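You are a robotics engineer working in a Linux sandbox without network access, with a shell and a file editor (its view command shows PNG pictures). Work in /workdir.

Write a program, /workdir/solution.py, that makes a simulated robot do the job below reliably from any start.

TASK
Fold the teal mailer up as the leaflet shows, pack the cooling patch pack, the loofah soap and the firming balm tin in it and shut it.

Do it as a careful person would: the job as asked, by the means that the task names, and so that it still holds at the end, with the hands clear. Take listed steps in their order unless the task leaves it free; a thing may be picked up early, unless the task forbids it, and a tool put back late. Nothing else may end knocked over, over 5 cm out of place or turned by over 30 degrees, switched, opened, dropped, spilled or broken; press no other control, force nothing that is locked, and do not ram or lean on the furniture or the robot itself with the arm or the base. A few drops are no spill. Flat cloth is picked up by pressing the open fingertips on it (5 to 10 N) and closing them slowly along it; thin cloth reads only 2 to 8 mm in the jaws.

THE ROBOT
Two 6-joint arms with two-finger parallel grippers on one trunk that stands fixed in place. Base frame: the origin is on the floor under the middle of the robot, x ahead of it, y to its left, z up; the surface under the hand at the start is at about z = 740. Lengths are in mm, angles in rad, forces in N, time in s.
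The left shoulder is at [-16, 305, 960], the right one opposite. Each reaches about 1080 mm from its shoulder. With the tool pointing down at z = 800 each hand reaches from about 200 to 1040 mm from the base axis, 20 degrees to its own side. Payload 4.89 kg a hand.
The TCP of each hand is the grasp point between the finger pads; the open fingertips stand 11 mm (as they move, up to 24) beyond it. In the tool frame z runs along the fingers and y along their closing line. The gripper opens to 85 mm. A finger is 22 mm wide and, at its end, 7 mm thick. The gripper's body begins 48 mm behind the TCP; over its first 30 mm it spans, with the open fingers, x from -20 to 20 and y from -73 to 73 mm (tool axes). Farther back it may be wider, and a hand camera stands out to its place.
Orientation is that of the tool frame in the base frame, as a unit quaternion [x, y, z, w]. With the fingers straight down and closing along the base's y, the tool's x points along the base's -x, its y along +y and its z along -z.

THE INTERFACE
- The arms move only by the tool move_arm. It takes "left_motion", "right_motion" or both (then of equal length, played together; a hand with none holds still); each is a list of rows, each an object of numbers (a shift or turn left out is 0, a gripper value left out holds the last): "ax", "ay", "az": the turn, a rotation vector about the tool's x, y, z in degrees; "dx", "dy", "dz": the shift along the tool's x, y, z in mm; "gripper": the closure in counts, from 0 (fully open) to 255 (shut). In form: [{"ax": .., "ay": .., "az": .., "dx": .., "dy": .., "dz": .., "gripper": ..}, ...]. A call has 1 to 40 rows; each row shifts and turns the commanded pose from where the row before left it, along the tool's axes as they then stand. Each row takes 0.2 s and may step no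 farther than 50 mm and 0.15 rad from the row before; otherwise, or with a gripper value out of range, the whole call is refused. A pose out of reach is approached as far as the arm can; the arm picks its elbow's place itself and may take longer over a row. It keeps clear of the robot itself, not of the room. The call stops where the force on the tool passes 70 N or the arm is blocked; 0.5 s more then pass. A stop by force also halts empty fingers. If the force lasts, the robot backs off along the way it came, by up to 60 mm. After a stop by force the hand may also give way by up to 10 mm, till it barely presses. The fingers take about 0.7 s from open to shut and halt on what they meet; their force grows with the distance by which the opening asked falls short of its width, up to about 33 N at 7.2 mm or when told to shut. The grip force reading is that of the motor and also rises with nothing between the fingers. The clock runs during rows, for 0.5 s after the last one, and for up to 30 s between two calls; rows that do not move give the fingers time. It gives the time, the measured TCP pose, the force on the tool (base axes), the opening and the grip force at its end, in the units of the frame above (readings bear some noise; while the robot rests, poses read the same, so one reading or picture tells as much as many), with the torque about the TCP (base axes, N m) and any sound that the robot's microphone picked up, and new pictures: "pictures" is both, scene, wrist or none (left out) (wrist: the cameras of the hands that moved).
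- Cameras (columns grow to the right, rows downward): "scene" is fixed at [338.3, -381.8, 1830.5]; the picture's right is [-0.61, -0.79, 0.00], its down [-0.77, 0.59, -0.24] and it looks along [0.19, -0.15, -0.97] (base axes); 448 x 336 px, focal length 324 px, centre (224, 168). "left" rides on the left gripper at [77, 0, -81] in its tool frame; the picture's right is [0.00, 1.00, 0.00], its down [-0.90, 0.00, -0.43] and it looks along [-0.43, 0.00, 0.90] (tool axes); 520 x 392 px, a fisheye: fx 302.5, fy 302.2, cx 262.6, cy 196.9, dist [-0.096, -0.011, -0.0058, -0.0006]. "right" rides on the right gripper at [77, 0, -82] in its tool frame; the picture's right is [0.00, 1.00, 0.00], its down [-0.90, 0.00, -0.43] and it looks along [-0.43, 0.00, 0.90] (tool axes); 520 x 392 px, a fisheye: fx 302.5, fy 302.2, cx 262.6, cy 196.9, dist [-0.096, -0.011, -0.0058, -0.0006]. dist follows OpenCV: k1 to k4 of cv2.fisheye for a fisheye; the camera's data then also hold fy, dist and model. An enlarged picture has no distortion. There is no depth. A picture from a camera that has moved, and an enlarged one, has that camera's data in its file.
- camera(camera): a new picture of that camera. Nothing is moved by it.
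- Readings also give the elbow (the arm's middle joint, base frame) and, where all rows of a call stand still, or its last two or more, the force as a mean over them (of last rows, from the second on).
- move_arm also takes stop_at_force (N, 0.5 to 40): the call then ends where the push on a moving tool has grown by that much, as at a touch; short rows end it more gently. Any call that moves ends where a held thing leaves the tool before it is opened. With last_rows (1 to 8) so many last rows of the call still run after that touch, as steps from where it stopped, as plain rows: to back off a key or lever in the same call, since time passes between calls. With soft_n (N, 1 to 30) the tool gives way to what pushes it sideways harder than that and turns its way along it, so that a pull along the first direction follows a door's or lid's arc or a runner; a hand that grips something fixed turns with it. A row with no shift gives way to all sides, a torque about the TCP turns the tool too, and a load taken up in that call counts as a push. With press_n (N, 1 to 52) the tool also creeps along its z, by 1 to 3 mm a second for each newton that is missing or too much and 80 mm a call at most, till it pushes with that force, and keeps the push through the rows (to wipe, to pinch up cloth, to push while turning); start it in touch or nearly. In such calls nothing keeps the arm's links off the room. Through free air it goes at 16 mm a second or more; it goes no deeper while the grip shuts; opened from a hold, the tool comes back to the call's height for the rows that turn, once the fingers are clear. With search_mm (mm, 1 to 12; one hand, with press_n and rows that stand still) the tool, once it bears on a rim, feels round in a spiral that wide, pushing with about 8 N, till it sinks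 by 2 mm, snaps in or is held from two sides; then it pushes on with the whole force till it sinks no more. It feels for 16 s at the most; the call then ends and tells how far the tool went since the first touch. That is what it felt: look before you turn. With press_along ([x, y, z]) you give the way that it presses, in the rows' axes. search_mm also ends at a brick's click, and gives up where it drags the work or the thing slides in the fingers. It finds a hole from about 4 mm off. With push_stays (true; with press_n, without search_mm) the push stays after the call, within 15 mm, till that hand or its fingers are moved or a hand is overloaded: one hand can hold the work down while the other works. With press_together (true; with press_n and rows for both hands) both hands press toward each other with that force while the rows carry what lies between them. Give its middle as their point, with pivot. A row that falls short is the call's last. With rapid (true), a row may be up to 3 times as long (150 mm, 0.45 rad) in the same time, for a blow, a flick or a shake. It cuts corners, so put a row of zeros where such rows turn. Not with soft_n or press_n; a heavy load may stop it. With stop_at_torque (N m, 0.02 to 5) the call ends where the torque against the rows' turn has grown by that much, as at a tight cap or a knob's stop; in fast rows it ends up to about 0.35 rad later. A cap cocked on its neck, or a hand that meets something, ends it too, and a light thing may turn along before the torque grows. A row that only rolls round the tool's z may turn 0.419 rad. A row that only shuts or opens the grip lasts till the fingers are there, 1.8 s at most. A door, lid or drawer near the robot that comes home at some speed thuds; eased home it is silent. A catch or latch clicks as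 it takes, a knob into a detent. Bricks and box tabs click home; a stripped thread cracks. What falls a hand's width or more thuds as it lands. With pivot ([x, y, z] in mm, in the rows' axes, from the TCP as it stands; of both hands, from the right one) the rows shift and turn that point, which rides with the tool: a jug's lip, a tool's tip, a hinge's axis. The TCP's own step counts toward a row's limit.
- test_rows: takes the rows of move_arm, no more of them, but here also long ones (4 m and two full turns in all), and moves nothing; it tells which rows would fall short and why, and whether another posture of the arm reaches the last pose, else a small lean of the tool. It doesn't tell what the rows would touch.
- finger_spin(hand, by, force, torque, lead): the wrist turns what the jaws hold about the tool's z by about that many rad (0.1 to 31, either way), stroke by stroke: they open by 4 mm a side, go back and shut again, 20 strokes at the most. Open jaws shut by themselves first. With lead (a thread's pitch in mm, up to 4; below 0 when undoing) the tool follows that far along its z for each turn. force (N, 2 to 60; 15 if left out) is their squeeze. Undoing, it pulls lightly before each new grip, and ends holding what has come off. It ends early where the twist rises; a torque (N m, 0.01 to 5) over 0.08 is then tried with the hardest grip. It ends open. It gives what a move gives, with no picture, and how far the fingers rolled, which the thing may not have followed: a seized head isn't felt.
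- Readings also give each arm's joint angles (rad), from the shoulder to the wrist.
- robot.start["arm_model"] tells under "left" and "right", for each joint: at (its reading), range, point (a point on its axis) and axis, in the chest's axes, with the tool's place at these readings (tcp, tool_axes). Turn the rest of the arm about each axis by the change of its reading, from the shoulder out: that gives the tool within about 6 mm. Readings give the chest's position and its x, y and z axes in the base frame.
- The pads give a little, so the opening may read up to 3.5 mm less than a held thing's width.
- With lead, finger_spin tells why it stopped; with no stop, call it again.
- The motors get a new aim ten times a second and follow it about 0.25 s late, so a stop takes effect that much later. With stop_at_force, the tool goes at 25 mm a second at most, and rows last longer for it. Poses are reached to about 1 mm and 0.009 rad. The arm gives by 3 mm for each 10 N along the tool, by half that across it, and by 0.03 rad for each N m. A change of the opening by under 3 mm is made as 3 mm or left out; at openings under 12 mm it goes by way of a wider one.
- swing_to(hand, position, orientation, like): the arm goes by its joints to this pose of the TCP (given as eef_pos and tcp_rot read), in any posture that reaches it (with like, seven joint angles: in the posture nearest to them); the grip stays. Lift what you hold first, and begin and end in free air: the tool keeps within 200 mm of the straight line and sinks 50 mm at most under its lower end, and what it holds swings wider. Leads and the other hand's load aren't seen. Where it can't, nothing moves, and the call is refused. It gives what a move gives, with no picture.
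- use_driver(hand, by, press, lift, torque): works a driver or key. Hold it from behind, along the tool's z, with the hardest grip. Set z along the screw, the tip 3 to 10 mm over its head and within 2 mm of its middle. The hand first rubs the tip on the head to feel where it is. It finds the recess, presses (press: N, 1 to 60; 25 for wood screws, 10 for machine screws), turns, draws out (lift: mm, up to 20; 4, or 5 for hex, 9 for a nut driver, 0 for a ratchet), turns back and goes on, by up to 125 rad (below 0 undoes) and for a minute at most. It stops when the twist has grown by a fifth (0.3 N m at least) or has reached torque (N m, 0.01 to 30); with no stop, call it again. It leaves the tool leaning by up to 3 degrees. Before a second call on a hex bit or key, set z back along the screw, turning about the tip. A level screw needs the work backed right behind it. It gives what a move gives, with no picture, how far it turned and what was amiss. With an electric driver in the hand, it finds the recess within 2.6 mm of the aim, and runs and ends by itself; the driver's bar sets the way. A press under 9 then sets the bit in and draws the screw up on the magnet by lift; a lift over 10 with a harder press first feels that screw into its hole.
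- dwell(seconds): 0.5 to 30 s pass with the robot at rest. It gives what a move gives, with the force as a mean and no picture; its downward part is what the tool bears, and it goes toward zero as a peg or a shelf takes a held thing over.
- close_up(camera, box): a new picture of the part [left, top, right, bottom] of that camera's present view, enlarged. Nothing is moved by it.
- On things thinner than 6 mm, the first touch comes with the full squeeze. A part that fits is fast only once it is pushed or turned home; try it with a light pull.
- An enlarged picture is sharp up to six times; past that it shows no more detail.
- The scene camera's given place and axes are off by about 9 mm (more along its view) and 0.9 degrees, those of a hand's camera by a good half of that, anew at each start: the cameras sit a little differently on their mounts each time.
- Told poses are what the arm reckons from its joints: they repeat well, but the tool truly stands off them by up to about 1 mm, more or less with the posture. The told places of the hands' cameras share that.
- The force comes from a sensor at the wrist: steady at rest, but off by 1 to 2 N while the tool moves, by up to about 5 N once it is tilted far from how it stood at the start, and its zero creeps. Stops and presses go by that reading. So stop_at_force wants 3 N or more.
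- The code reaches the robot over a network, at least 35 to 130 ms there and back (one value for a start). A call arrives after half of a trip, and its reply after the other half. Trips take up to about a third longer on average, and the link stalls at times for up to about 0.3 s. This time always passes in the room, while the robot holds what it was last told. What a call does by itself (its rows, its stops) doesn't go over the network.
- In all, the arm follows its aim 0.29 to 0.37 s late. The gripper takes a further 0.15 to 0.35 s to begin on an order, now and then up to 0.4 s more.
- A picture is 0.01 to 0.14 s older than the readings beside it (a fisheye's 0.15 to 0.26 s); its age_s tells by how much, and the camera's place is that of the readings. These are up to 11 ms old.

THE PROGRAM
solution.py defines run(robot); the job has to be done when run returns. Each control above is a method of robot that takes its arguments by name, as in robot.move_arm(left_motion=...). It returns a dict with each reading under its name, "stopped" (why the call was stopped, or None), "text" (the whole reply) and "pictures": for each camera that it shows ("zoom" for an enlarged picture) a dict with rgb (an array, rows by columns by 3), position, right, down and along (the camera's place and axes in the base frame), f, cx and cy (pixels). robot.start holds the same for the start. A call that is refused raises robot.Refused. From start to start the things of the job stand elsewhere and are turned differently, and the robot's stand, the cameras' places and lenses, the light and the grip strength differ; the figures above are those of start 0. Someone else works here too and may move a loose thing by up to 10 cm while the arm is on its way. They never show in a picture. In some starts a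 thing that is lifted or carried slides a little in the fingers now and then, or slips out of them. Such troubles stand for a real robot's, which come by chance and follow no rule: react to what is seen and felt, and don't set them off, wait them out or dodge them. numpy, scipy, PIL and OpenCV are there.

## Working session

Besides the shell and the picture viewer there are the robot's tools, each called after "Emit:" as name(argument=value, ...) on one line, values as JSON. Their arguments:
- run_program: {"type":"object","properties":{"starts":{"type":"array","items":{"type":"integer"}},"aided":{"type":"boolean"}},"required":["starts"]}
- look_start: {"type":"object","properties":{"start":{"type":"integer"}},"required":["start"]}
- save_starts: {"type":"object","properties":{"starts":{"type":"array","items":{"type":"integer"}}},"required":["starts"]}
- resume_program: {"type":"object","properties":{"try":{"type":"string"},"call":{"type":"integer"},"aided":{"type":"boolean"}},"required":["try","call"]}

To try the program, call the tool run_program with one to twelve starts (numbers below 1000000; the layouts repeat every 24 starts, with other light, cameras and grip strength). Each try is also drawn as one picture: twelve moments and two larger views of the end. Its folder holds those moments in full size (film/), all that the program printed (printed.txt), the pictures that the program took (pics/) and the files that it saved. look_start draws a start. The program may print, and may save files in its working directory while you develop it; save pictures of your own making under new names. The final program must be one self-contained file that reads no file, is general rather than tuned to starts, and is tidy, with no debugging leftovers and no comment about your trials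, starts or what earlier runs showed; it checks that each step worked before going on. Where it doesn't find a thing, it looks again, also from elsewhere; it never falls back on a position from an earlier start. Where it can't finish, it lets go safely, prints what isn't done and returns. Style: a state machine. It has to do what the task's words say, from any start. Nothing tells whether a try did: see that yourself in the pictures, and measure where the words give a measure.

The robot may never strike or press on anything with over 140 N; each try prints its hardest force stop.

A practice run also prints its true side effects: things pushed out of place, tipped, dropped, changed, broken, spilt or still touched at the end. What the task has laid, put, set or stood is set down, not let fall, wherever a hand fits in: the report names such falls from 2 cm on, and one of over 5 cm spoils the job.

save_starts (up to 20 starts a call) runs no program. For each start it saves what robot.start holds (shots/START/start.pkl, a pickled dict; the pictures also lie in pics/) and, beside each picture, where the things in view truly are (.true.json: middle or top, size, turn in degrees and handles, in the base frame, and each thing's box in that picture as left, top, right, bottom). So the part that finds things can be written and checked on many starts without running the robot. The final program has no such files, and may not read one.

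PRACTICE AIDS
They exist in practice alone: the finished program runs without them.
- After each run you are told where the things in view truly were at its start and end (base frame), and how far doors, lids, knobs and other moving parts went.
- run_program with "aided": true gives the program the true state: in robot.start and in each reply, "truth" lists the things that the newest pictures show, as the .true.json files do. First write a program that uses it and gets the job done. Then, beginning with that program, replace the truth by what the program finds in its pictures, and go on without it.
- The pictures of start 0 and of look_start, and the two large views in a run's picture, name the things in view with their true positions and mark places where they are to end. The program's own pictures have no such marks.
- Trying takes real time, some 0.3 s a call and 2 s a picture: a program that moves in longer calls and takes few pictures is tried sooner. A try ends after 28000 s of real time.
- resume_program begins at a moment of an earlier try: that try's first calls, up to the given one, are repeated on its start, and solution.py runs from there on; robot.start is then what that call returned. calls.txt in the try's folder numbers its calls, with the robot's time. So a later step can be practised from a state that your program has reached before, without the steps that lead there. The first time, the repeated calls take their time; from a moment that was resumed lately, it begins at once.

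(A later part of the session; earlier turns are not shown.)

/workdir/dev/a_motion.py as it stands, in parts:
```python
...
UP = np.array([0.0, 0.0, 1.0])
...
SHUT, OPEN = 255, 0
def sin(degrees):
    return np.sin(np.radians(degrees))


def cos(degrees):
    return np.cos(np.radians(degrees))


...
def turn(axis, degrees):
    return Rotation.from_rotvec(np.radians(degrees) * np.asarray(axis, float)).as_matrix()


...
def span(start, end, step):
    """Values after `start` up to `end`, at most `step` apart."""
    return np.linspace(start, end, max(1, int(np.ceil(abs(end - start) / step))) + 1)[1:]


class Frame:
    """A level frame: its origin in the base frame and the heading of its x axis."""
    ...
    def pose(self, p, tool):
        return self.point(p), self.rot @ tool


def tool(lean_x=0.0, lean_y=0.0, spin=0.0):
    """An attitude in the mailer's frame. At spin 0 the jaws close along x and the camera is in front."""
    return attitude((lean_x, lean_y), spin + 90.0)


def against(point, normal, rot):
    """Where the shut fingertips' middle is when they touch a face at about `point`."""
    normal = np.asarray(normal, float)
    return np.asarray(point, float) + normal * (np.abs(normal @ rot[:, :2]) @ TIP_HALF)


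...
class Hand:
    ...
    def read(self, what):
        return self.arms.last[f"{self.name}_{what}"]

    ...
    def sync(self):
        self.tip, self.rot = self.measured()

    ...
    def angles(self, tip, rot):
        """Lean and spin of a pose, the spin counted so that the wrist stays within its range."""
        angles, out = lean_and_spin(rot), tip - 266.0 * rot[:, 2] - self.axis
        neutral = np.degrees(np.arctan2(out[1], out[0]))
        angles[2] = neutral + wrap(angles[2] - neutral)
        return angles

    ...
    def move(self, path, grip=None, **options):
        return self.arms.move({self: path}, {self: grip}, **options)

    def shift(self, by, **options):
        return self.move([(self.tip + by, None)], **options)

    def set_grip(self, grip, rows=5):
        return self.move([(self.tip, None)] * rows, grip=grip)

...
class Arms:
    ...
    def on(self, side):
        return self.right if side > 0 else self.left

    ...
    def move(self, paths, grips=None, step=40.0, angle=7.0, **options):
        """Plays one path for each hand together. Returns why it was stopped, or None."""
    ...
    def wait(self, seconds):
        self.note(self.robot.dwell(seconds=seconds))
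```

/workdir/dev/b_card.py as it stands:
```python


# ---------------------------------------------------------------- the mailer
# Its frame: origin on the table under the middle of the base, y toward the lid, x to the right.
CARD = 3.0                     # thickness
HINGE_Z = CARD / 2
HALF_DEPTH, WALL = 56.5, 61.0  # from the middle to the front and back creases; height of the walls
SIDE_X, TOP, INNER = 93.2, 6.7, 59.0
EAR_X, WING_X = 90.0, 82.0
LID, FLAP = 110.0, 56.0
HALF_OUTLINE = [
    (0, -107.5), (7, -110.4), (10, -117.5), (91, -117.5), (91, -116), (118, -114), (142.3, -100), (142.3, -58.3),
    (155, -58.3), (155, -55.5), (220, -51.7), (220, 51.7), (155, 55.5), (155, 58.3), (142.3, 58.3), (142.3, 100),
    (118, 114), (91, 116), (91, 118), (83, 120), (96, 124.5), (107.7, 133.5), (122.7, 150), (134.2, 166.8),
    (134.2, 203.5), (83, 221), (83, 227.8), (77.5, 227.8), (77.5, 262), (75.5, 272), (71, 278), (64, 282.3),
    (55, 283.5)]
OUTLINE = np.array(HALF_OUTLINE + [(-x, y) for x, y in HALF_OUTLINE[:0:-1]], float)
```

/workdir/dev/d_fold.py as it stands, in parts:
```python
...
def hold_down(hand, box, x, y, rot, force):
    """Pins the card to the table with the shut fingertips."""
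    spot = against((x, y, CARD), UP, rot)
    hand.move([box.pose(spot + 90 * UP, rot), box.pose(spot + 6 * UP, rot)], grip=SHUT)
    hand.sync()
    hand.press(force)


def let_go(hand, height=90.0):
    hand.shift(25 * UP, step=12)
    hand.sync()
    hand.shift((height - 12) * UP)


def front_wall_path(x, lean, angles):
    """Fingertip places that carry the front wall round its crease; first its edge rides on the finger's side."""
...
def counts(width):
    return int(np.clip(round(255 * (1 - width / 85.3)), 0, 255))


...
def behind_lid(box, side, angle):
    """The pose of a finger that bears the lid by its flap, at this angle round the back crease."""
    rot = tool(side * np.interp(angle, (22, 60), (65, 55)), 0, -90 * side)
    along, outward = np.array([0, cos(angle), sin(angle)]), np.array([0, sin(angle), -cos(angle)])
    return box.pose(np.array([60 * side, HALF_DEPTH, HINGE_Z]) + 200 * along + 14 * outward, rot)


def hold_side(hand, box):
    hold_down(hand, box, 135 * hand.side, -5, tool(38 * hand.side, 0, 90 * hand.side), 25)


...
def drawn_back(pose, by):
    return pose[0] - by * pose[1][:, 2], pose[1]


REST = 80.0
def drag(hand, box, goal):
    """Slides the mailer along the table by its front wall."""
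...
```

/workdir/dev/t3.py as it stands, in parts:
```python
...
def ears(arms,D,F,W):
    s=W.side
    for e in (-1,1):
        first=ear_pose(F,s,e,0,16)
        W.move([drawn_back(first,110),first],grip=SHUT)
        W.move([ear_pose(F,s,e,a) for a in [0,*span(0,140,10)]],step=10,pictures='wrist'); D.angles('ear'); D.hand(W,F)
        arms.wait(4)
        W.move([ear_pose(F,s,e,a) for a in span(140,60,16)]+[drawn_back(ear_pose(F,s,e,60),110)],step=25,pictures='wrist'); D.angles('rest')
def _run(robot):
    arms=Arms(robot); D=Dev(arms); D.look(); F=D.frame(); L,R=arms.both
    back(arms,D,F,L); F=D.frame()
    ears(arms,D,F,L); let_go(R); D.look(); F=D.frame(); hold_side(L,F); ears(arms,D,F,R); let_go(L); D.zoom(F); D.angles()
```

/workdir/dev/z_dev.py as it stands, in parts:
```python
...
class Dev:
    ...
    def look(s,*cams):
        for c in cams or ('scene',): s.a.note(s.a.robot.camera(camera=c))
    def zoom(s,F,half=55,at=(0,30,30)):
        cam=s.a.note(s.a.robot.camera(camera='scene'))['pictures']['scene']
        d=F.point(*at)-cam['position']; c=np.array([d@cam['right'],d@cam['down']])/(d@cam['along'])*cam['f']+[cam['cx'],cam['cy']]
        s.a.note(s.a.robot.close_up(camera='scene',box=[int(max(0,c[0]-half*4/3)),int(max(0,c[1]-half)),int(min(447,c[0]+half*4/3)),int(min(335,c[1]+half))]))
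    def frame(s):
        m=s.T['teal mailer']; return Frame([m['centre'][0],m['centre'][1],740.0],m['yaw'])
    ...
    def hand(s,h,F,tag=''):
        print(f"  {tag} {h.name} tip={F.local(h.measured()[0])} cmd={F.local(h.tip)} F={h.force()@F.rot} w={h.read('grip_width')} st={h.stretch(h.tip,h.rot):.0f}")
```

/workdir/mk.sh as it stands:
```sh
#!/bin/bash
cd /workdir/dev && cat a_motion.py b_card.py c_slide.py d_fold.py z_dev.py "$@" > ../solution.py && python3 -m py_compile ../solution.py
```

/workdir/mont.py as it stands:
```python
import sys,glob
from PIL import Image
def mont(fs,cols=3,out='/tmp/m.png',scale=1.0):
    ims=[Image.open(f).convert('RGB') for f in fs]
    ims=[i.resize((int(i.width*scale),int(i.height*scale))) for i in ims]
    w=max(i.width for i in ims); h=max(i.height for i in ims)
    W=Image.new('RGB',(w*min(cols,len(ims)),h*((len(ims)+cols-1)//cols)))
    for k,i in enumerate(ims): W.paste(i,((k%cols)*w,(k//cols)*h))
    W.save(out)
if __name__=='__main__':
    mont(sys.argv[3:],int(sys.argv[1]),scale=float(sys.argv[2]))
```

Emit:
resume_program(try="runs/029_start9", call=102, aided=true)

```text
start 9: the program ran to its end; ended at 321 s after 44 calls; force stops 0; side effects: none; picture: runs/030_start9/film.png
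truly, at the start (base frame, mm): teal mailer middle [734.0, 91.0, 741.0], turned -19.0 degrees; cooling patch pack middle [563.0, 356.0, 749.0], turned 53.0 degrees; teal mailer inside top [735.0, 94.0, 743.0], turned -19.0 degrees; loofah soap middle [419.0, 309.0, 750.0], turned -97.0 degrees; firming balm tin middle [1046.0, -174.0, 749.0], turned 58.0 degrees; wiring chart middle [768.0, 598.0, 873.0], turned 135.0 degrees; teal mailer front wall middle [705.0, 9.0, 741.0], turned to 0.0 degrees (shut 90.0, open 0.0); teal mailer left front ear middle [597.0, 48.0, 741.0], turned to -0.0 degrees (shut 90.0, open 0.0); teal mailer left lid wing middle [693.0, 289.0, 741.0], turned to 0.0 degrees (shut 90.0, open 0.0); teal mailer right front ear middle [814.0, -28.0, 741.0], turned to -0.0 degrees (shut 90.0, open 0.0); teal mailer tuck flap middle [818.0, 331.0, 741.0], turned to -0.0 degrees (shut 90.0, open 0.0); teal mailer left outer wall middle [617.0, 132.0, 741.0], turned to -0.0 degrees (shut 90.0, open 0.0); teal mailer left wall top middle [585.0, 143.0, 741.0], turned to 0.0 degrees (shut 90.0, open 0.0); teal mailer left back ear middle [654.0, 210.0, 741.0], turned to 0.0 degrees (shut 90.0, open 0.0); teal mailer lid middle [791.0, 253.0, 741.0], turned to -0.0 degrees (shut 90.0, open 0.0); teal mailer right outer wall middle [851.0, 50.0, 741.0], turned to -0.0 degrees (shut 90.0, open 0.0)
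truly, at the end (base frame, mm): teal mailer middle [651.0, 150.0, 741.0], turned -70.0 degrees; cooling patch pack middle [440.0, 559.0, 749.0], turned 53.0 degrees; teal mailer inside top [655.0, 151.0, 743.0], turned -70.0 degrees; loofah soap middle [340.0, 479.0, 750.0], turned -97.0 degrees; firming balm tin middle [1046.0, -174.0, 749.0], turned 58.0 degrees; teal mailer left lid wing middle [696.0, 277.0, 855.0], turned to 0.1 degrees (shut 90.0, open 0.0); teal mailer left front ear middle [581.0, 226.0, 776.0], turned to 77.8 degrees (shut 90.0, open 0.0); teal mailer left back ear middle [656.0, 254.0, 776.0], turned to 76.2 degrees (shut 90.0, open 0.0); teal mailer right inner wall middle [716.0, -30.0, 742.0], turned to 0.0 degrees (shut 90.0, open 0.0); teal mailer right lid wing middle [767.0, 81.0, 854.0], turned to 0.0 degrees (shut 90.0, open 0.0); teal mailer left wall top middle [597.0, 298.0, 742.0], turned to 0.4 degrees (shut 90.0, open 0.0); teal mailer left outer wall middle [609.0, 267.0, 741.0], turned to -0.0 degrees (shut 90.0, open 0.0); teal mailer left inner wall middle [586.0, 330.0, 742.0], turned to -0.0 degrees (shut 90.0, open 0.0); teal mailer right wall top middle [705.0, 2.0, 742.0], turned to 0.4 degrees (shut 90.0, open 0.0); teal mailer right back ear middle [722.0, 74.0, 776.0], turned to 76.7 degrees (shut 90.0, open 0.0); teal mailer right outer wall middle [693.0, 33.0, 742.0], turned to 0.0 degrees (shut 90.0, open 0.0)
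truly, parts that move: teal mailer front wall turns from 90 (shut) to 0 (open) degrees: 0 at the start, -3.2 to 133.6 on the way, 76.5 at the end; teal mailer left front ear turns from 90 (shut) to 0 (open) degrees: -0 at the start, -0 to 135.7 on the way, 77.8 at the end; teal mailer left lid wing turns from 90 (shut) to 0 (open) degrees: 0 at the start, 0 to 0.1 on the way, 0.1 at the end; teal mailer right front ear turns from 90 (shut) to 0 (open) degrees: -0 at the start, -0.1 to 134.8 on the way, 77.5 at the end; teal mailer tuck flap turns from 90 (shut) to 0 (open) degrees: -0 at the start, -0 to 2.2 on the way, 1.4 at the end; teal mailer left outer wall turns from 90 (shut) to 0 (open) degrees: -0 at the start, -0 to 0.1 on the way, -0 at the end; teal mailer left wall top turns from 90 (shut) to 0 (open) degrees: 0 at the start, 0 to 0.4 on the way, 0.4 at the end; teal mailer left back ear turns from 90 (shut) to 0 (open) degrees: 0 at the start, -0.5 to 131.9 on the way, 76.2 at the end
dragged t=226 BW=36 FW=78 [650.0, 150.0, 741.0] -70.0 0
   STOP stopped in row 14 (left hand): the arm was blocked; the commanded pose is now the measured one
142 t=239 BW=36 FW=78 L=9 TF=1 [650.0, 150.0, 741.0] -70.0 0
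   left tip=[-60.5 -92.8 136.4] cmd=[-60.  -92.5 135.7] F=[-0.   1.1  1.5] w=0.0 st=294
rest t=251 BW=76 FW=78 L=1 TF=1 [650.0, 150.0, 741.0] -70.0 0
ear t=262 BW=76 FW=79 LFE=136 L=1 TF=1 [651.0, 150.0, 741.0] -70.0 0
   left tip=[-71.3 -28.   18. ] cmd=[-71.1 -27.6  18. ] F=[-1.2  0.9  1.5] w=0.0 st=360
rest t=269 BW=76 FW=76 LFE=78 L=1 TF=1 [651.0, 150.0, 741.0] -70.0 0
ear t=276 BW=78 FW=76 LBE=132 LFE=78 L=1 TF=1 [651.0, 150.0, 741.0] -70.0 0
   left tip=[-72.   26.9  17.9] cmd=[-71.1  27.6  18. ] F=[-0.7  0.1  1.4] w=0.0 st=412
rest t=284 BW=78 FW=76 LBE=76 LFE=78 L=1 TF=1 [651.0, 150.0, 741.0] -70.0 0
ear t=296 BW=78 FW=79 LBE=76 LFE=78 L=1 RFE=135 TF=1 [651.0, 150.0, 741.0] -70.0 0
   right tip=[ 71.5 -27.8  18.6] cmd=[ 71.1 -27.6  18. ] F=[-0.1  0.1 -0.2] w=0.0 st=619
rest t=303 BW=78 FW=76 LBE=76 LFE=78 L=1 RFE=78 TF=1 [651.0, 150.0, 741.0] -70.0 0
ear t=310 BW=80 FW=76 LBE=76 LFE=78 L=1 RBE=134 RFE=78 TF=1 [651.0, 150.0, 741.0] -70.0 0
   right tip=[72.1 26.8 16.6] cmd=[71.1 27.6 18. ] F=[-0.2 -0.9  0.3] w=0.0 st=675
rest t=318 BW=78 FW=76 LBE=76 LFE=78 L=1 RBE=77 RFE=78 TF=1 [651.0, 150.0, 741.0] -70.0 0
 t=321 BW=78 FW=76 LBE=76 LFE=78 L=1 RBE=77 RFE=78 TF=1 [651.0, 150.0, 741.0] -70.0 0
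```

```bash
cd /workdir && tail -2 runs/030_start9/calls.txt
cat >> dev/d_fold.py <<'EOF'


def wall_grip(box, hand, angle=REST, lift=0.0):
    """The pose of a hand that grips the front wall near its own end, out of the other hand's way."""
    tip = np.array([30 * hand.side, -HALF_DEPTH - 26 * cos(angle), HINGE_Z + 26 * sin(angle) + lift])
    return box.pose(tip, turn((1, 0, 0), 90 - angle) @ tool(25 * hand.side, 0, 90 * hand.side))


def under_side(box, side, angle):
    """The pose of a finger that bears a side's three panels, at this angle round their first crease."""
    lean, spin, y = (np.interp(angle, (15, 45, 100), v) for v in ((55, 55, 30), (90, 90, 0), (-36, -25, -12)))
    rot = tool(lean * side, 0, spin * side)
    along, outward = np.array([side * cos(angle), 0, sin(angle)]), np.array([side * sin(angle), 0, -cos(angle)])
    tip = np.array([SIDE_X * side, y, HINGE_Z]) + 108 * along + 12 * outward
    return box.pose([tip[0], y, max(tip[2], 13)], rot)


def reach_of_tips(width):
    """How far the fingertips stand behind their shut place at this opening."""
    return 57 * (1 - np.sqrt(1 - (max(width / 2 - 5, 0) / 57) ** 2))


def over_side(box, side, x, z, lean, width):
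    """The pose of a hand whose inner pad ends at (x, z)."""
    rot = tool(lean * side)
    outward = np.array([side * cos(lean), 0, -sin(lean)])
    return box.pose(np.array([x * side, -12, z]) + width / 2 * outward + reach_of_tips(width) * rot[:, 2], rot)
EOF
cat > dev/t6.py <<'EOF'
def side(arms,D,F,W):
    s=W.side; H=arms.on(-s)
    start=under_side(F,s,8); out=(start[0]+F.rot@np.array([45*s,0,0]),start[1])
    arms.move({H:[drawn_back(wall_grip(F,H),90)],W:[(out[0]+UP*70,out[1]),out]},{H:counts(45),W:SHUT})
    H.move([wall_grip(F,H)],step=25); H.set_grip(SHUT)
    H.move([wall_grip(F,H,lift=60)],step=15); D.look(W.name); D.angles('lifted')
    W.move([start],step=15)
    H.move([wall_grip(F,H,87,10),wall_grip(F,H,87,-4)],step=12); D.look(W.name); D.angles('lowered'); D.hand(H,F)
    W.move([under_side(F,s,a) for a in span(8,100,7)],step=15); D.look('scene',H.name); D.angles('100'); D.hand(W,F); D.hand(H,F)
    W.move([over_side(F,s,SIDE_X-50*sin(b)+9*cos(b),62.5+50*cos(b)+4*sin(b),30-b/4,0) for b in span(15,65,10)],step=10); D.look(W.name); D.angles('over'); D.hand(W,F)
    W.move([over_side(F,s,46,82,12,50)],step=5,grip=counts(50)); D.look(W.name); D.angles('open'); D.hand(W,F)
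    W.move([over_side(F,s,46,62,10,50)],step=6); D.look(W.name); D.angles('level'); D.hand(W,F)
    W.move([over_side(F,s,46,36,0,50)],step=6); D.look(W.name); D.angles('down'); D.hand(W,F)
    W.move([over_side(F,s,66,20,0,30)],step=4,grip=counts(30)); D.look(W.name); D.angles('30'); D.hand(W,F)
    W.move([over_side(F,s,85,12,0,10)],step=3,grip=counts(10)); D.look(W.name); D.angles('10'); D.hand(W,F); D.hand(H,F)
    W.set_grip(SHUT); D.hand(W,F)
    W.set_grip(counts(35)); W.shift(UP*110); H.set_grip(counts(35)); H.move([drawn_back((H.tip,H.rot),100)]); D.look(W.name); D.angles('done')
def run(robot):
    arms=Arms(robot); D=Dev(arms); D.look(); F=D.frame(); L,R=arms.both
    side(arms,D,F,R); D.zoom(F)
EOF
./mk.sh t6.py
```

```text
145 320.7 s camera
146 320.9 s close_up
```

Emit:
resume_program(try="runs/030_start9", call=146, aided=true)

```text
start 9: the program ran to its end; ended at 360 s after 32 calls; force stops 0; side effects: none; picture: runs/031_start9/film.png
truly, at the start (base frame, mm): teal mailer middle [734.0, 91.0, 741.0], turned -19.0 degrees; cooling patch pack middle [563.0, 356.0, 749.0], turned 53.0 degrees; teal mailer inside top [735.0, 94.0, 743.0], turned -19.0 degrees; loofah soap middle [419.0, 309.0, 750.0], turned -97.0 degrees; firming balm tin middle [1046.0, -174.0, 749.0], turned 58.0 degrees; wiring chart middle [768.0, 598.0, 873.0], turned 135.0 degrees; teal mailer front wall middle [705.0, 9.0, 741.0], turned to 0.0 degrees (shut 90.0, open 0.0); teal mailer left front ear middle [597.0, 48.0, 741.0], turned to -0.0 degrees (shut 90.0, open 0.0); teal mailer left lid wing middle [693.0, 289.0, 741.0], turned to 0.0 degrees (shut 90.0, open 0.0); teal mailer right front ear middle [814.0, -28.0, 741.0], turned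 to -0.0 degrees (shut 90.0, open 0.0); teal mailer tuck flap middle [818.0, 331.0, 741.0], turned to -0.0 degrees (shut 90.0, open 0.0); teal mailer left outer wall middle [617.0, 132.0, 741.0], turned to -0.0 degrees (shut 90.0, open 0.0); teal mailer left wall top middle [585.0, 143.0, 741.0], turned to 0.0 degrees (shut 90.0, open 0.0); teal mailer left back ear middle [654.0, 210.0, 741.0], turned to 0.0 degrees (shut 90.0, open 0.0); teal mailer lid middle [791.0, 253.0, 741.0], turned to -0.0 degrees (shut 90.0, open 0.0); teal mailer right outer wall middle [851.0, 50.0, 741.0], turned to -0.0 degrees (shut 90.0, open 0.0)
truly, at the end (base frame, mm): teal mailer middle [651.0, 151.0, 741.0], turned -70.0 degrees; teal mailer inside top [654.0, 153.0, 743.0], turned -70.0 degrees; firming balm tin middle [1046.0, -174.0, 749.0], turned 58.0 degrees; teal mailer right inner wall middle [688.0, 49.0, 813.0], turned to 62.7 degrees (shut 90.0, open 0.0); teal mailer right front ear middle [647.0, 49.0, 775.0], turned to 77.6 degrees (shut 90.0, open 0.0); teal mailer left front ear middle [582.0, 228.0, 775.0], turned to 77.8 degrees (shut 90.0, open 0.0); teal mailer right lid wing middle [777.0, 86.0, 851.0], turned to 0.0 degrees (shut 90.0, open 0.0); teal mailer right outer wall middle [689.0, 45.0, 765.0], turned to 50.7 degrees (shut 90.0, open 0.0); teal mailer right back ear middle [724.0, 76.0, 777.0], turned to 76.7 degrees (shut 90.0, open 0.0); teal mailer front wall middle [592.0, 130.0, 771.0], turned to 78.7 degrees (shut 90.0, open 0.0); teal mailer lid middle [741.0, 184.0, 850.0], turned to 0.5 degrees (shut 90.0, open 0.0); teal mailer left back ear middle [659.0, 256.0, 777.0], turned to 76.1 degrees (shut 90.0, open 0.0); teal mailer left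 outer wall middle [608.0, 268.0, 742.0], turned to 0.3 degrees (shut 90.0, open 0.0); teal mailer back wall middle [714.0, 174.0, 770.0], turned to 69.8 degrees (shut 90.0, open 0.0); teal mailer left lid wing middle [706.0, 282.0, 851.0], turned to 0.1 degrees (shut 90.0, open 0.0); teal mailer left wall top middle [597.0, 300.0, 742.0], turned to 0.4 degrees (shut 90.0, open 0.0)
truly, parts that move: teal mailer front wall turns from 90 (shut) to 0 (open) degrees: 0 at the start, 0 to 86.9 on the way, 78.7 at the end; teal mailer left front ear turns from 90 (shut) to 0 (open) degrees: -0 at the start, -0 to 135.7 on the way, 77.8 at the end; teal mailer left lid wing turns from 90 (shut) to 0 (open) degrees: 0 at the start, 0 to 0.1 on the way, 0.1 at the end; teal mailer right front ear turns from 90 (shut) to 0 (open) degrees: -0 at the start, -0.1 to 134.8 on the way, 77.6 at the end; teal mailer tuck flap turns from 90 (shut) to 0 (open) degrees: -0 at the start, -0 to 1.4 on the way, 1.4 at the end; teal mailer left outer wall turns from 90 (shut) to 0 (open) degrees: -0 at the start, -0 to 0.3 on the way, 0.3 at the end; teal mailer left wall top turns from 90 (shut) to 0 (open) degrees: 0 at the start, 0 to 0.4 on the way, 0.4 at the end; teal mailer left back ear turns from 90 (shut) to 0 (open) degrees: 0 at the start, -0.5 to 131.9 on the way, 76.1 at the end
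lifted t=330 BW=70 FW=51 LBE=76 LFE=78 L=1 RBE=77 RFE=78 [643.0, 148.0, 774.0] -70.0 30
lowered t=333 BW=69 FW=87 LBE=76 LFE=78 L=1 RBE=77 RFE=78 RIW=5 ROW=11 RWT=6 [651.0, 151.0, 742.0] -70.0 0
   left tip=[-30.1 -57.7  28.4] cmd=[-30.  -57.9  23.5] F=[ 1.7 -1.4 10.8] w=2.9 st=388
100 t=339 BW=69 FW=87 LBE=76 LFE=78 L=1 RBE=90 RFE=90 RIW=6 ROW=90 RWT=7 [651.0, 151.0, 742.0] -70.0 0
   right tip=[ 86.9 -12.9 112. ] cmd=[ 86.3 -12.  109.9] F=[ 0.6 -0.   0. ] w=0.0 st=645
   left tip=[-30.4 -57.4  28.3] cmd=[-30.  -57.9  23.5] F=[ 0.7 -0.8  9.9] w=2.9 st=388
over t=341 BW=69 FW=87 LBE=76 LFE=78 L=1 RBE=96 RFE=90 RIW=14 ROW=90 RWT=46 [651.0, 151.0, 741.0] -70.0 0
   right tip=[ 52.7 -13.2  89.7] cmd=[ 51.7 -12.   87.3] F=[ 1.5 -1.1  1.8] w=0.0 st=669
open t=342 BW=69 FW=87 LBE=76 LFE=78 L=1 RBE=96 RFE=89 RIW=13 ROW=89 RWT=58 [651.0, 151.0, 741.0] -70.0 0
   right tip=[ 70.  -13.2  76. ] cmd=[ 69.7 -12.   73.3] F=[-0.3 -0.5  2.1] w=49.9 st=664
level t=344 BW=69 FW=87 LBE=76 LFE=78 L=1 RBE=100 RFE=90 RIW=29 ROW=90 RWT=59 [651.0, 151.0, 741.0] -70.0 0
   right tip=[ 71.1 -13.   60.4] cmd=[ 70.  -12.   54.1] F=[ 1.8 -2.5 10.4] w=51.6 st=664
down t=347 BW=69 FW=85 LBE=76 LFE=78 L=1 RBE=100 RFE=117 RIW=71 ROW=92 RWT=44 [651.0, 154.0, 741.0] -70.0 0
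   right tip=[ 76.1 -11.4  48.3] cmd=[ 71.  -12.   32.4] F=[15.6 -6.4 29.5] w=56.8 st=677
30 t=349 BW=69 FW=85 LBE=76 LFE=78 L=1 RBE=94 RFE=102 RIW=107 ROW=91 RWT=26 [652.0, 154.0, 741.0] -70.0 0
   right tip=[ 83.4 -11.3  39.9] cmd=[ 81.  -12.   19.1] F=[10.7 -9.2 38. ] w=56.8 st=672
10 t=351 BW=69 FW=86 LBE=76 LFE=78 L=1 RBE=92 RFE=90 RIW=108 ROW=90 RWT=28 [652.0, 154.0, 741.0] -70.0 0
   right tip=[ 84.2 -11.1  38.8] cmd=[ 90. -12.  12.] F=[ -4.9 -11.   49.9] w=57.1 st=668
   left tip=[-32.4 -56.6  28.2] cmd=[-30.  -57.9  23.5] F=[-5.6  5.1  6.3] w=3.2 st=388
   right tip=[ 84.4 -11.   38.7] cmd=[ 90. -12.  12.] F=[ -4.8 -10.5  49.2] w=57.1 st=668
   STOP stopped in row 3 (right hand): the held thing left the tool; the commanded pose is now the measured one
done t=360 BW=70 FW=79 LBE=76 LFE=78 RBE=77 RFE=78 RIW=63 ROW=51 RWT=30 [651.0, 151.0, 741.0] -70.0 0
```

```bash
cd /workdir
cat > dev/t7.py <<'EOF'
def run(robot):
    arms=Arms(robot); D=Dev(arms); F=Frame([558,147,740],-47.5); W,H=arms.both
    rot=tool(0,-30,0); W.rot=F.rot@rot@np.eye(3); W.sync()
    P=lambda a0,a1:[F.pose(p,rot) for p in front_wall_path(-25,30,span(a0,a1,8))]
    for top,hold in ((134,15),(134,15),(134,30),(150,1)):
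        W.move(P(110,top) if top!=134 or hold!=15 or D.T.get('n') else P(133,134),step=10,pictures='wrist'); D.T['n']={}; D.T['n']={'x':1}; D.hand(W,F); D.angles('top')
        arms.wait(hold); D.hand(W,F)
        W.move(P(top,66),step=12,pictures='wrist'); D.angles('rest')
        arms.wait(8); D.look('left'); D.angles('later')
        W.move(P(66,110),step=12)
EOF
./mk.sh t7.py
```

```text
(no output)
```

Emit:
resume_program(try="runs/029_start9", call=96, aided=true)

```text
start 9: the program ran to its end; ended at 321 s after 24 calls; force stops 0; side effects: kit box is still touched; kit box front is still touched; picture: runs/032_start9/film.png
truly, at the start (base frame, mm): teal mailer middle [734.0, 91.0, 741.0], turned -19.0 degrees; cooling patch pack middle [563.0, 356.0, 749.0], turned 53.0 degrees; teal mailer inside top [735.0, 94.0, 743.0], turned -19.0 degrees; loofah soap middle [419.0, 309.0, 750.0], turned -97.0 degrees; firming balm tin middle [1046.0, -174.0, 749.0], turned 58.0 degrees; wiring chart middle [768.0, 598.0, 873.0], turned 135.0 degrees; teal mailer front wall middle [705.0, 9.0, 741.0], turned to 0.0 degrees (shut 90.0, open 0.0); teal mailer left front ear middle [597.0, 48.0, 741.0], turned to -0.0 degrees (shut 90.0, open 0.0); teal mailer left lid wing middle [693.0, 289.0, 741.0], turned to 0.0 degrees (shut 90.0, open 0.0); teal mailer right front ear middle [814.0, -28.0, 741.0], turned to -0.0 degrees (shut 90.0, open 0.0); teal mailer tuck flap middle [818.0, 331.0, 741.0], turned to -0.0 degrees (shut 90.0, open 0.0); teal mailer left outer wall middle [617.0, 132.0, 741.0], turned to -0.0 degrees (shut 90.0, open 0.0); teal mailer left wall top middle [585.0, 143.0, 741.0], turned to 0.0 degrees (shut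 90.0, open 0.0); teal mailer left back ear middle [654.0, 210.0, 741.0], turned to 0.0 degrees (shut 90.0, open 0.0); teal mailer lid middle [791.0, 253.0, 741.0], turned to -0.0 degrees (shut 90.0, open 0.0); teal mailer right outer wall middle [851.0, 50.0, 741.0], turned to -0.0 degrees (shut 90.0, open 0.0)
truly, at the end (base frame, mm): teal mailer middle [560.0, 148.0, 741.0], turned -48.0 degrees; cooling patch pack middle [440.0, 559.0, 749.0], turned 53.0 degrees; teal mailer inside top [563.0, 151.0, 743.0], turned -48.0 degrees; loofah soap middle [340.0, 479.0, 750.0], turned -97.0 degrees; firming balm tin middle [1046.0, -174.0, 749.0], turned 58.0 degrees; teal mailer front wall middle [526.0, 117.0, 770.0], turned to 110.0 degrees (shut 90.0, open 0.0); teal mailer back wall middle [620.0, 202.0, 761.0], turned to 39.2 degrees (shut 90.0, open 0.0); teal mailer left front ear middle [446.0, 198.0, 770.0], turned to -10.1 degrees (shut 90.0, open 0.0); teal mailer left back ear middle [542.0, 286.0, 760.0], turned to 0.0 degrees (shut 90.0, open 0.0); teal mailer right back ear middle [696.0, 116.0, 760.0], turned to -0.0 degrees (shut 90.0, open 0.0); teal mailer left outer wall middle [477.0, 240.0, 741.0], turned to 0.0 degrees (shut 90.0, open 0.0); teal mailer right outer wall middle [644.0, 56.0, 742.0], turned to 0.1 degrees (shut 90.0, open 0.0); teal mailer lid middle [668.0, 246.0, 815.0], turned to 0.7 degrees (shut 90.0, open 0.0); teal mailer right front ear middle [600.0, 29.0, 770.0], turned to -10.1 degrees (shut 90.0, open 0.0); teal mailer left wall top middle [454.0, 265.0, 742.0], turned to 0.0 degrees (shut 90.0, open 0.0); teal mailer right wall top middle [667.0, 31.0, 742.0], turned to -0.0 degrees (shut 90.0, open 0.0)
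truly, parts that move: teal mailer front wall turns from 90 (shut) to 0 (open) degrees: 0 at the start, -3.2 to 146.5 on the way, 110 at the end; teal mailer left front ear turns from 90 (shut) to 0 (open) degrees: -0 at the start, -27.4 to -0 on the way, -10.1 at the end; teal mailer left lid wing turns from 90 (shut) to 0 (open) degrees: 0 at the start, 0 to 0.1 on the way, 0.1 at the end; teal mailer right front ear turns from 90 (shut) to 0 (open) degrees: -0 at the start, -27.4 to -0 on the way, -10.1 at the end; teal mailer tuck flap turns from 90 (shut) to 0 (open) degrees: -0 at the start, -0 to 2.2 on the way, 1.4 at the end; teal mailer left outer wall turns from 90 (shut) to 0 (open) degrees: -0 at the start, -0 to -0 on the way, 0 at the end; teal mailer left wall top turns from 90 (shut) to 0 (open) degrees: 0 at the start, 0 to 0 on the way, 0 at the end; teal mailer left back ear turns from 90 (shut) to 0 (open) degrees: 0 at the start, 0 to 0 on the way, 0 at the end
   left tip=[-24.5 -35.3  28.2] cmd=[-25.  -35.1  27.3] F=[ 1.2 -2.5  4.7] w=0.0 st=397
top t=199 BW=39 FW=135 LFE=-1 L=1 RFE=-1 [559.0, 147.0, 741.0] -48.0 0
   left tip=[-24.8 -35.   27.9] cmd=[-25.  -35.1  27.3] F=[ 0.5 -1.5  4.2] w=0.0 st=397
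rest t=217 BW=39 FW=80 LFE=-1 L=1 RFE=-1 [559.0, 147.0, 741.0] -48.0 0
later t=226 BW=39 FW=80 LFE=-1 L=1 RFE=-1 [559.0, 147.0, 741.0] -48.0 0
   left tip=[-25.4 -35.4  26.6] cmd=[-25.  -35.1  27.3] F=[ 0.1 -4.7  2.7] w=0.0 st=397
top t=229 BW=39 FW=135 LFE=-2 L=1 RFE=-2 [559.0, 147.0, 741.0] -48.0 0
   left tip=[-25.3 -35.1  26.7] cmd=[-25.  -35.1  27.3] F=[-0.  -3.8  3. ] w=0.0 st=397
rest t=248 BW=39 FW=81 LFE=-1 L=1 RFE=-1 [560.0, 147.0, 741.0] -48.0 0
later t=256 BW=39 FW=81 LFE=-1 L=1 RFE=-1 [560.0, 148.0, 741.0] -48.0 0
   left tip=[-25.2 -35.2  26.4] cmd=[-25.  -35.1  27.3] F=[-0.7 -4.1  3.7] w=0.0 st=397
top t=260 BW=39 FW=135 LFE=-2 L=1 RFE=-2 [560.0, 148.0, 741.0] -48.0 0
   left tip=[-25.1 -34.8  26.4] cmd=[-25.  -35.1  27.3] F=[-0.7 -2.3  3.4] w=0.0 st=397
rest t=293 BW=39 FW=81 LFE=-1 L=1 RFE=-1 [560.0, 148.0, 741.0] -48.0 0
later t=301 BW=39 FW=81 LFE=-1 L=1 RFE=-1 [560.0, 148.0, 741.0] -48.0 0
   left tip=[-25.6 -30.4  21.5] cmd=[-25.  -27.7  17.6] F=[ -2.2 -10.3  13.4] w=0.0 st=397
top t=305 BW=39 FW=144 LFE=-17 L=1 RFE=-17 [560.0, 148.0, 741.0] -48.0 0
   left tip=[-25.3 -29.1  20. ] cmd=[-25.  -27.7  17.6] F=[-1.7 -8.1 10.4] w=0.0 st=397
rest t=310 BW=39 FW=85 LFE=-10 L=1 RFE=-10 [560.0, 148.0, 741.0] -48.0 0
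later t=318 BW=39 FW=85 LFE=-10 L=1 RFE=-10 [560.0, 148.0, 741.0] -48.0 0
```

```bash
cd /workdir
cat >> dev/d_fold.py <<'EOF'


def behind_wall(box, side, angle, radius=54.0):
    """The pose of a finger on the outer face of the back wall."""
    rot = tool(22 * side, 25, 90 * side)
    along, outward = np.array([0, cos(angle), sin(angle)]), np.array([0, sin(angle), -cos(angle)])
    touch = np.array([-10 * side, HALF_DEPTH, HINGE_Z]) + radius * along + HINGE_Z * outward
    return box.pose(against(touch, outward, rot), rot)
EOF
python3 - <<'EOF'
p='/workdir/dev/d_fold.py'; s=open(p).read()
s=s.replace('''def wall_grip(box, hand, angle=REST, lift=0.0):''','''def wall_grip(box, hand, angle=REST, lift=0.0, roll=0.0):''')
s=s.replace('''turn((1, 0, 0), 90 - angle) @ tool(25 * hand.side, 0, 90 * hand.side))''','''turn((1, 0, 0), 90 - angle) @ tool((25 + roll) * hand.side, 0, 90 * hand.side))''')
open(p,'w').write(s)
p='/workdir/dev/t6.py'; s=open(p).read()
s=s.replace("wall_grip(F,H,lift=60)],step=15","wall_grip(F,H,lift=25,roll=7)],step=10").replace('def run(','def _run(')
open(p,'w').write(s)
EOF
cat > dev/t8.py <<'EOF'
def back2(arms,D,F,W):
    H=arms.on(-W.side); s=W.side
    start=behind_lid(F,s,24)
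    W.move([F.pose((200*s,120,200),tool(35*s,0,0)),drawn_back(start,70)],grip=SHUT)
    hold_down(H,F,-165*s,10,tool(-22*s,10,-90*s),35); W.move([start],step=25)
    W.move([behind_lid(F,s,a) for a in span(24,135,7)],step=25); D.look(); D.angles('135'); D.hand(W,F)
    W.move([behind_lid(F,s,a) for a in span(135,58,8)],step=30); D.look(); D.angles('rest')
    first=behind_wall(F,s,68); b=F.rot@np.array([0,65.,0])
    W.move([(first[0]+b+F.rot@np.array([80*s,0,40]),first[1]),(first[0]+b,None),first],step=30); D.look(); D.angles('behind')
    W.move([behind_wall(F,s,a) for a in span(68,130,8)]+[behind_wall(F,s,149,54*cos(50)/cos(31))],step=7); D.look(); D.angles('149'); D.hand(W,F)
    arms.wait(8)
    W.move([behind_wall(F,s,a) for a in span(140,76,12)]+[(first[0]+b,None),(first[0]+b+F.rot@np.array([150*s,0,120]),None)],step=20); D.look(); D.angles('rest')
    let_go(H)
def run(robot):
    arms=Arms(robot); D=Dev(arms); D.look(); F=D.frame(); L,R=arms.both
    back2(arms,D,F,L); F=D.frame()
    L.move([F.pose((-250,0,200),tool(0,0,0))])
    drag(R,F,Frame([650,150,740],-70)); D.look(); D.angles('dragged'); F=D.frame()
    hold_side(R,F); ears(arms,D,F,L); let_go(R); hold_side(L,F); ears(arms,D,F,R); let_go(L); D.look(); F=D.frame()
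    side(arms,D,F,R); D.zoom(F)
EOF
./mk.sh t3.py t6.py t8.py
```

```text
(no output)
```

Emit:
resume_program(try="runs/029_start9", call=102, aided=true)

```text
start 9: the program ran to its end; ended at 391 s after 82 calls; force stops 0; side effects: none; picture: runs/033_start9/film.png
truly, at the start (base frame, mm): teal mailer middle [734.0, 91.0, 741.0], turned -19.0 degrees; cooling patch pack middle [563.0, 356.0, 749.0], turned 53.0 degrees; teal mailer inside top [735.0, 94.0, 743.0], turned -19.0 degrees; loofah soap middle [419.0, 309.0, 750.0], turned -97.0 degrees; firming balm tin middle [1046.0, -174.0, 749.0], turned 58.0 degrees; wiring chart middle [768.0, 598.0, 873.0], turned 135.0 degrees; teal mailer front wall middle [705.0, 9.0, 741.0], turned to 0.0 degrees (shut 90.0, open 0.0); teal mailer left front ear middle [597.0, 48.0, 741.0], turned to -0.0 degrees (shut 90.0, open 0.0); teal mailer left lid wing middle [693.0, 289.0, 741.0], turned to 0.0 degrees (shut 90.0, open 0.0); teal mailer right front ear middle [814.0, -28.0, 741.0], turned to -0.0 degrees (shut 90.0, open 0.0); teal mailer tuck flap middle [818.0, 331.0, 741.0], turned to -0.0 degrees (shut 90.0, open 0.0); teal mailer left outer wall middle [617.0, 132.0, 741.0], turned to -0.0 degrees (shut 90.0, open 0.0); teal mailer left wall top middle [585.0, 143.0, 741.0], turned to 0.0 degrees (shut 90.0, open 0.0); teal mailer left back ear middle [654.0, 210.0, 741.0], turned to 0.0 degrees (shut 90.0, open 0.0); teal mailer lid middle [791.0, 253.0, 741.0], turned to -0.0 degrees (shut 90.0, open 0.0); teal mailer right outer wall middle [851.0, 50.0, 741.0], turned to -0.0 degrees (shut 90.0, open 0.0)
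truly, at the end (base frame, mm): teal mailer middle [652.0, 152.0, 741.0], turned -70.0 degrees; cooling patch pack middle [440.0, 559.0, 749.0], turned 53.0 degrees; teal mailer inside top [656.0, 153.0, 743.0], turned -70.0 degrees; firming balm tin middle [1046.0, -174.0, 749.0], turned 58.0 degrees; teal mailer right inner wall middle [688.0, 52.0, 808.0], turned to 71.4 degrees (shut 90.0, open 0.0); teal mailer right lid wing middle [757.0, 79.0, 857.0], turned to 0.0 degrees (shut 90.0, open 0.0); teal mailer right front ear middle [649.0, 50.0, 775.0], turned to 78.7 degrees (shut 90.0, open 0.0); teal mailer left front ear middle [583.0, 228.0, 775.0], turned to 78.5 degrees (shut 90.0, open 0.0); teal mailer right back ear middle [719.0, 76.0, 774.0], turned to 79.5 degrees (shut 90.0, open 0.0); teal mailer right outer wall middle [691.0, 46.0, 765.0], turned to 50.2 degrees (shut 90.0, open 0.0); teal mailer lid middle [721.0, 177.0, 856.0], turned to 0.4 degrees (shut 90.0, open 0.0); teal mailer front wall middle [593.0, 130.0, 771.0], turned to 78.7 degrees (shut 90.0, open 0.0); teal mailer left lid wing middle [685.0, 275.0, 857.0], turned to 0.1 degrees (shut 90.0, open 0.0); teal mailer tuck flap middle [731.0, 181.0, 937.0], turned to 1.3 degrees (shut 90.0, open 0.0); teal mailer left back ear middle [653.0, 255.0, 774.0], turned to 75.2 degrees (shut 90.0, open 0.0); teal mailer left outer wall middle [609.0, 268.0, 742.0], turned to 0.8 degrees (shut 90.0, open 0.0)
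truly, parts that move: teal mailer front wall turns from 90 (shut) to 0 (open) degrees: 0 at the start, 0 to 87.1 on the way, 78.7 at the end; teal mailer left front ear turns from 90 (shut) to 0 (open) degrees: -0 at the start, -0 to 137 on the way, 78.5 at the end; teal mailer left lid wing turns from 90 (shut) to 0 (open) degrees: 0 at the start, 0 to 0.1 on the way, 0.1 at the end; teal mailer right front ear turns from 90 (shut) to 0 (open) degrees: -0 at the start, -0.1 to 136.8 on the way, 78.7 at the end; teal mailer tuck flap turns from 90 (shut) to 0 (open) degrees: -0 at the start, -0 to 1.4 on the way, 1.3 at the end; teal mailer left outer wall turns from 90 (shut) to 0 (open) degrees: -0 at the start, -0 to 3.6 on the way, 0.8 at the end; teal mailer left wall top turns from 90 (shut) to 0 (open) degrees: 0 at the start, 0 to 1.4 on the way, 1.3 at the end; teal mailer left back ear turns from 90 (shut) to 0 (open) degrees: 0 at the start, -14.8 to 131.7 on the way, 75.2 at the end
=1 [652.0, 149.0, 742.0] -70.0 0
   right tip=[72.  26.8 18.4] cmd=[71.1 27.6 18. ] F=[ 0.1 -0.5  0.2] w=0.0 st=673
rest t=342 BW=84 FW=78 LBE=75 LFE=79 L=1 RBE=77 RFE=79 TF=1 [652.0, 149.0, 742.0] -70.0 0
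lifted t=352 BW=80 FW=73 LBE=75 LFE=78 LOW=4 LWT=1 L=1 RBE=77 RFE=79 TF=1 [653.0, 146.0, 763.0] -71.0 10
lowered t=356 BW=80 FW=87 LBE=75 LFE=78 LOW=1 LWT=1 L=1 RBE=77 RFE=79 RIW=5 ROW=11 RWT=6 TF=1 [653.0, 151.0, 742.0] -70.0 0
   left tip=[-30.2 -56.9  28.1] cmd=[-30.  -57.9  23.5] F=[ 1.1 -1.3 12.3] w=2.9 st=389
100 t=361 BW=77 FW=87 LBE=75 LFE=78 LOW=1 LWT=1 L=1 RBE=90 RFE=90 RIW=6 ROW=90 RWT=7 TF=1 [653.0, 152.0, 741.0] -70.0 0
   right tip=[ 86.2 -12.8 110.3] cmd=[ 86.3 -12.  109.9] F=[ 0.9 -0.4 -0.1] w=0.0 st=646
   left tip=[-30.1 -56.6  27.9] cmd=[-30.  -57.9  23.5] F=[ 0.9 -0.7 11.1] w=2.9 st=389
over t=363 BW=77 FW=87 LBE=75 LFE=78 LOW=1 LWT=1 L=1 RBE=93 RFE=90 RIW=14 ROW=90 RWT=47 TF=1 [653.0, 152.0, 742.0] -70.0 0
   right tip=[ 52.7 -13.   88.3] cmd=[ 51.7 -12.   87.3] F=[1.8 0.4 1.4] w=0.0 st=670
open t=365 BW=77 FW=87 LBE=75 LFE=78 LOW=1 LWT=1 L=1 RBE=92 RFE=89 RIW=12 ROW=89 RWT=61 TF=1 [653.0, 152.0, 741.0] -70.0 0
   right tip=[ 70.1 -13.3  74. ] cmd=[ 69.7 -12.   73.3] F=[-0.5 -0.8  1.8] w=49.9 st=665
level t=366 BW=78 FW=87 LBE=75 LFE=78 LOW=1 LWT=1 L=1 RBE=99 RFE=90 RIW=20 ROW=90 RWT=68 TF=1 [653.0, 152.0, 741.0] -70.0 0
   right tip=[ 72.  -12.8  59.4] cmd=[ 70.  -12.   54.1] F=[ 3.9 -3.2 11.8] w=51.9 st=665
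down t=369 BW=78 FW=86 LBE=75 LFE=78 LOW=1 LWT=1 L=1 RBE=98 RFE=111 RIW=60 ROW=92 RWT=58 TF=1 [653.0, 154.0, 741.0] -70.0 0
   right tip=[ 78.1 -11.4  47.1] cmd=[ 71.  -12.   32.4] F=[19.4 -5.4 27.6] w=57.1 st=678
30 t=370 BW=78 FW=86 LBE=75 LFE=78 LOW=1 LWT=1 L=1 RBE=93 RFE=95 RIW=104 ROW=91 RWT=52 TF=1 [652.0, 156.0, 741.0] -69.0 0
   right tip=[ 86.4 -10.2  29.8] cmd=[ 81.  -12.   19.1] F=[15.7 -0.4 20.1] w=55.1 st=673
10 t=372 BW=79 FW=87 LBE=75 LFE=78 LOW=1 LWT=1 L=1 RBE=92 RFE=90 RIW=111 ROW=90 RWT=51 TF=1 [652.0, 156.0, 741.0] -69.0 0
   right tip=[ 88.5 -10.3  22.6] cmd=[ 90. -12.  12.] F=[ 0.3  0.6 19.6] w=55.1 st=669
   left tip=[-33.5 -56.6  27.5] cmd=[-30.  -57.9  23.5] F=[-10.4   1.9   8.5] w=3.2 st=389
   right tip=[ 94.3 -11.7  13.9] cmd=[ 90. -12.  12.] F=[10.6  1.   2.8] w=45.2 st=669
   STOP stopped in row 3 (right hand): the held thing left the tool; the commanded pose is now the measured one
done t=391 BW=81 FW=79 LBE=75 LFE=78 LOW=1 LWT=1 RBE=80 RFE=79 RIW=71 ROW=50 RWT=34 TF=1 [652.0, 152.0, 741.0] -70.0 0
```

```bash
cd /workdir && head -22 runs/033_start9/printed.txt | cut -c1-130; grep -n "" runs/033_start9/calls.txt | sed -n '150,184p' | cut -d: -f2 | tr '\n' ';'; python3 mont.py 3 1.0 $(ls runs/033_start9/pics/*right.png | tail -7 | head -6)
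```

```text
135 t=229 BW=39 FW=78 L=7 TF=1 [558.0, 146.0, 742.0] -48.0 0
   left tip=[-60.8 -75.6 153.5] cmd=[-60.  -75.  152.8] F=[-0.3  1.6  0.9] w=0.0 st=175
rest t=233 BW=63 FW=78 L=1 TF=1 [558.0, 146.0, 742.0] -48.0 0
behind t=240 BW=87 FW=78 L=1 RIW=1 TF=1 [558.0, 146.0, 742.0] -48.0 0
149 t=245 BW=140 FW=78 LBE=-5 L=2 RBE=-5 TF=1 [558.0, 146.0, 741.0] -48.0 0
   left tip=[ 9.  26.3 34.4] cmd=[10.  25.  27.7] F=[ 0.8  3.1 15.8] w=0.0 st=439
rest t=259 BW=83 FW=78 LBE=-1 L=1 RBE=-1 TF=1 [559.0, 146.0, 742.0] -48.0 0
dragged t=276 BW=81 FW=78 LBE=-1 L=1 RBE=-1 TF=1 [650.0, 149.0, 741.0] -70.0 0
ear t=289 BW=81 FW=77 LBE=-1 LFE=137 L=1 RBE=-1 TF=1 [651.0, 150.0, 741.0] -70.0 0
   left tip=[-72.6 -29.4  18.7] cmd=[-71.1 -27.6  18. ] F=[-0.9  0.3  0.8] w=0.0 st=360
rest t=297 BW=81 FW=76 LBE=-1 LFE=79 L=1 RBE=-1 TF=1 [651.0, 150.0, 741.0] -70.0 0
ear t=302 BW=86 FW=76 LBE=132 LFE=79 L=1 RBE=-1 TF=1 [651.0, 150.0, 741.0] -70.0 0
   left tip=[-73.   25.6  17.6] cmd=[-71.1  27.6  18. ] F=[-1.4  0.2  1.4] w=0.0 st=412
rest t=310 BW=86 FW=76 LBE=75 LFE=79 L=1 RBE=-1 TF=1 [651.0, 150.0, 741.0] -70.0 0
ear t=322 BW=82 FW=78 LBE=75 LFE=79 L=1 RBE=-1 RFE=137 TF=1 [652.0, 149.0, 742.0] -70.0 0
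   right tip=[ 71.1 -27.9  18.7] cmd=[ 71.1 -27.6  18. ] F=[0.5 0.1 0. ] w=0.0 st=618
rest t=329 BW=82 FW=78 LBE=75 LFE=79 L=1 RBE=-1 RFE=79 TF=1 [652.0, 149.0, 742.0] -70.0 0
ear t=335 BW=85 FW=78 LBE=75 LFE=79 L=1 RBE=135 RFE=79 TF=1 [652.0, 149.0, 742.0] -70.0 0
   right tip=[72.  26.8 18.4] cmd=[71.1 27.6 18. ] F=[ 0.1 -0.5  0.2] w=0.0 st=673
rest t=342 BW=84 FW=78 LBE=75 LFE=79 L=1 RBE=77 RFE=79 TF=1 [652.0, 149.0, 742.0] -70.0 0
lifted t=352 BW=80 FW=73 LBE=75 LFE=78 LOW=4 LWT=1 L=1 RBE=77 RFE=79 TF=1 [653.0, 146.0, 763.0] -71.0 10
lowered t=356 BW=80 FW=87 LBE=75 LFE=78 LOW=1 LWT=1 L=1 RBE=77 RFE=79 RIW=5 ROW=11 RWT=6 TF=1 [653.0, 151.0, 742.0] -70.0 0
150 342.2 s move_arm;151 343.5 s move_arm;152 344.6 s move_arm;153 344.7 s camera;154 347.2 s move_arm;155 348.9 s move_arm;156 351.2 s move_arm;157 352.5 s move_arm;158 352.6 s camera;159 353.9 s move_arm;160 355.7 s move_arm;161 355.8 s camera;162 360.9 s move_arm;163 361.0 s camera;164 361.2 s camera;165 362.9 s move_arm;166 363.0 s camera;167 364.8 s move_arm;168 364.9 s camera;169 366.4 s move_arm;170 366.6 s camera;171 368.7 s move_arm;172 368.8 s camera;173 370.5 s move_arm;174 370.6 s camera;175 372.1 s move_arm;176 372.3 s camera;177 378.8 s move_arm;178 385.3 s move_arm;179 387.0 s move_arm;180 389.3 s move_arm;181 390.6 s move_arm;182 390.8 s camera;183 390.9 s camera;184 391.0 s close_up;
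```

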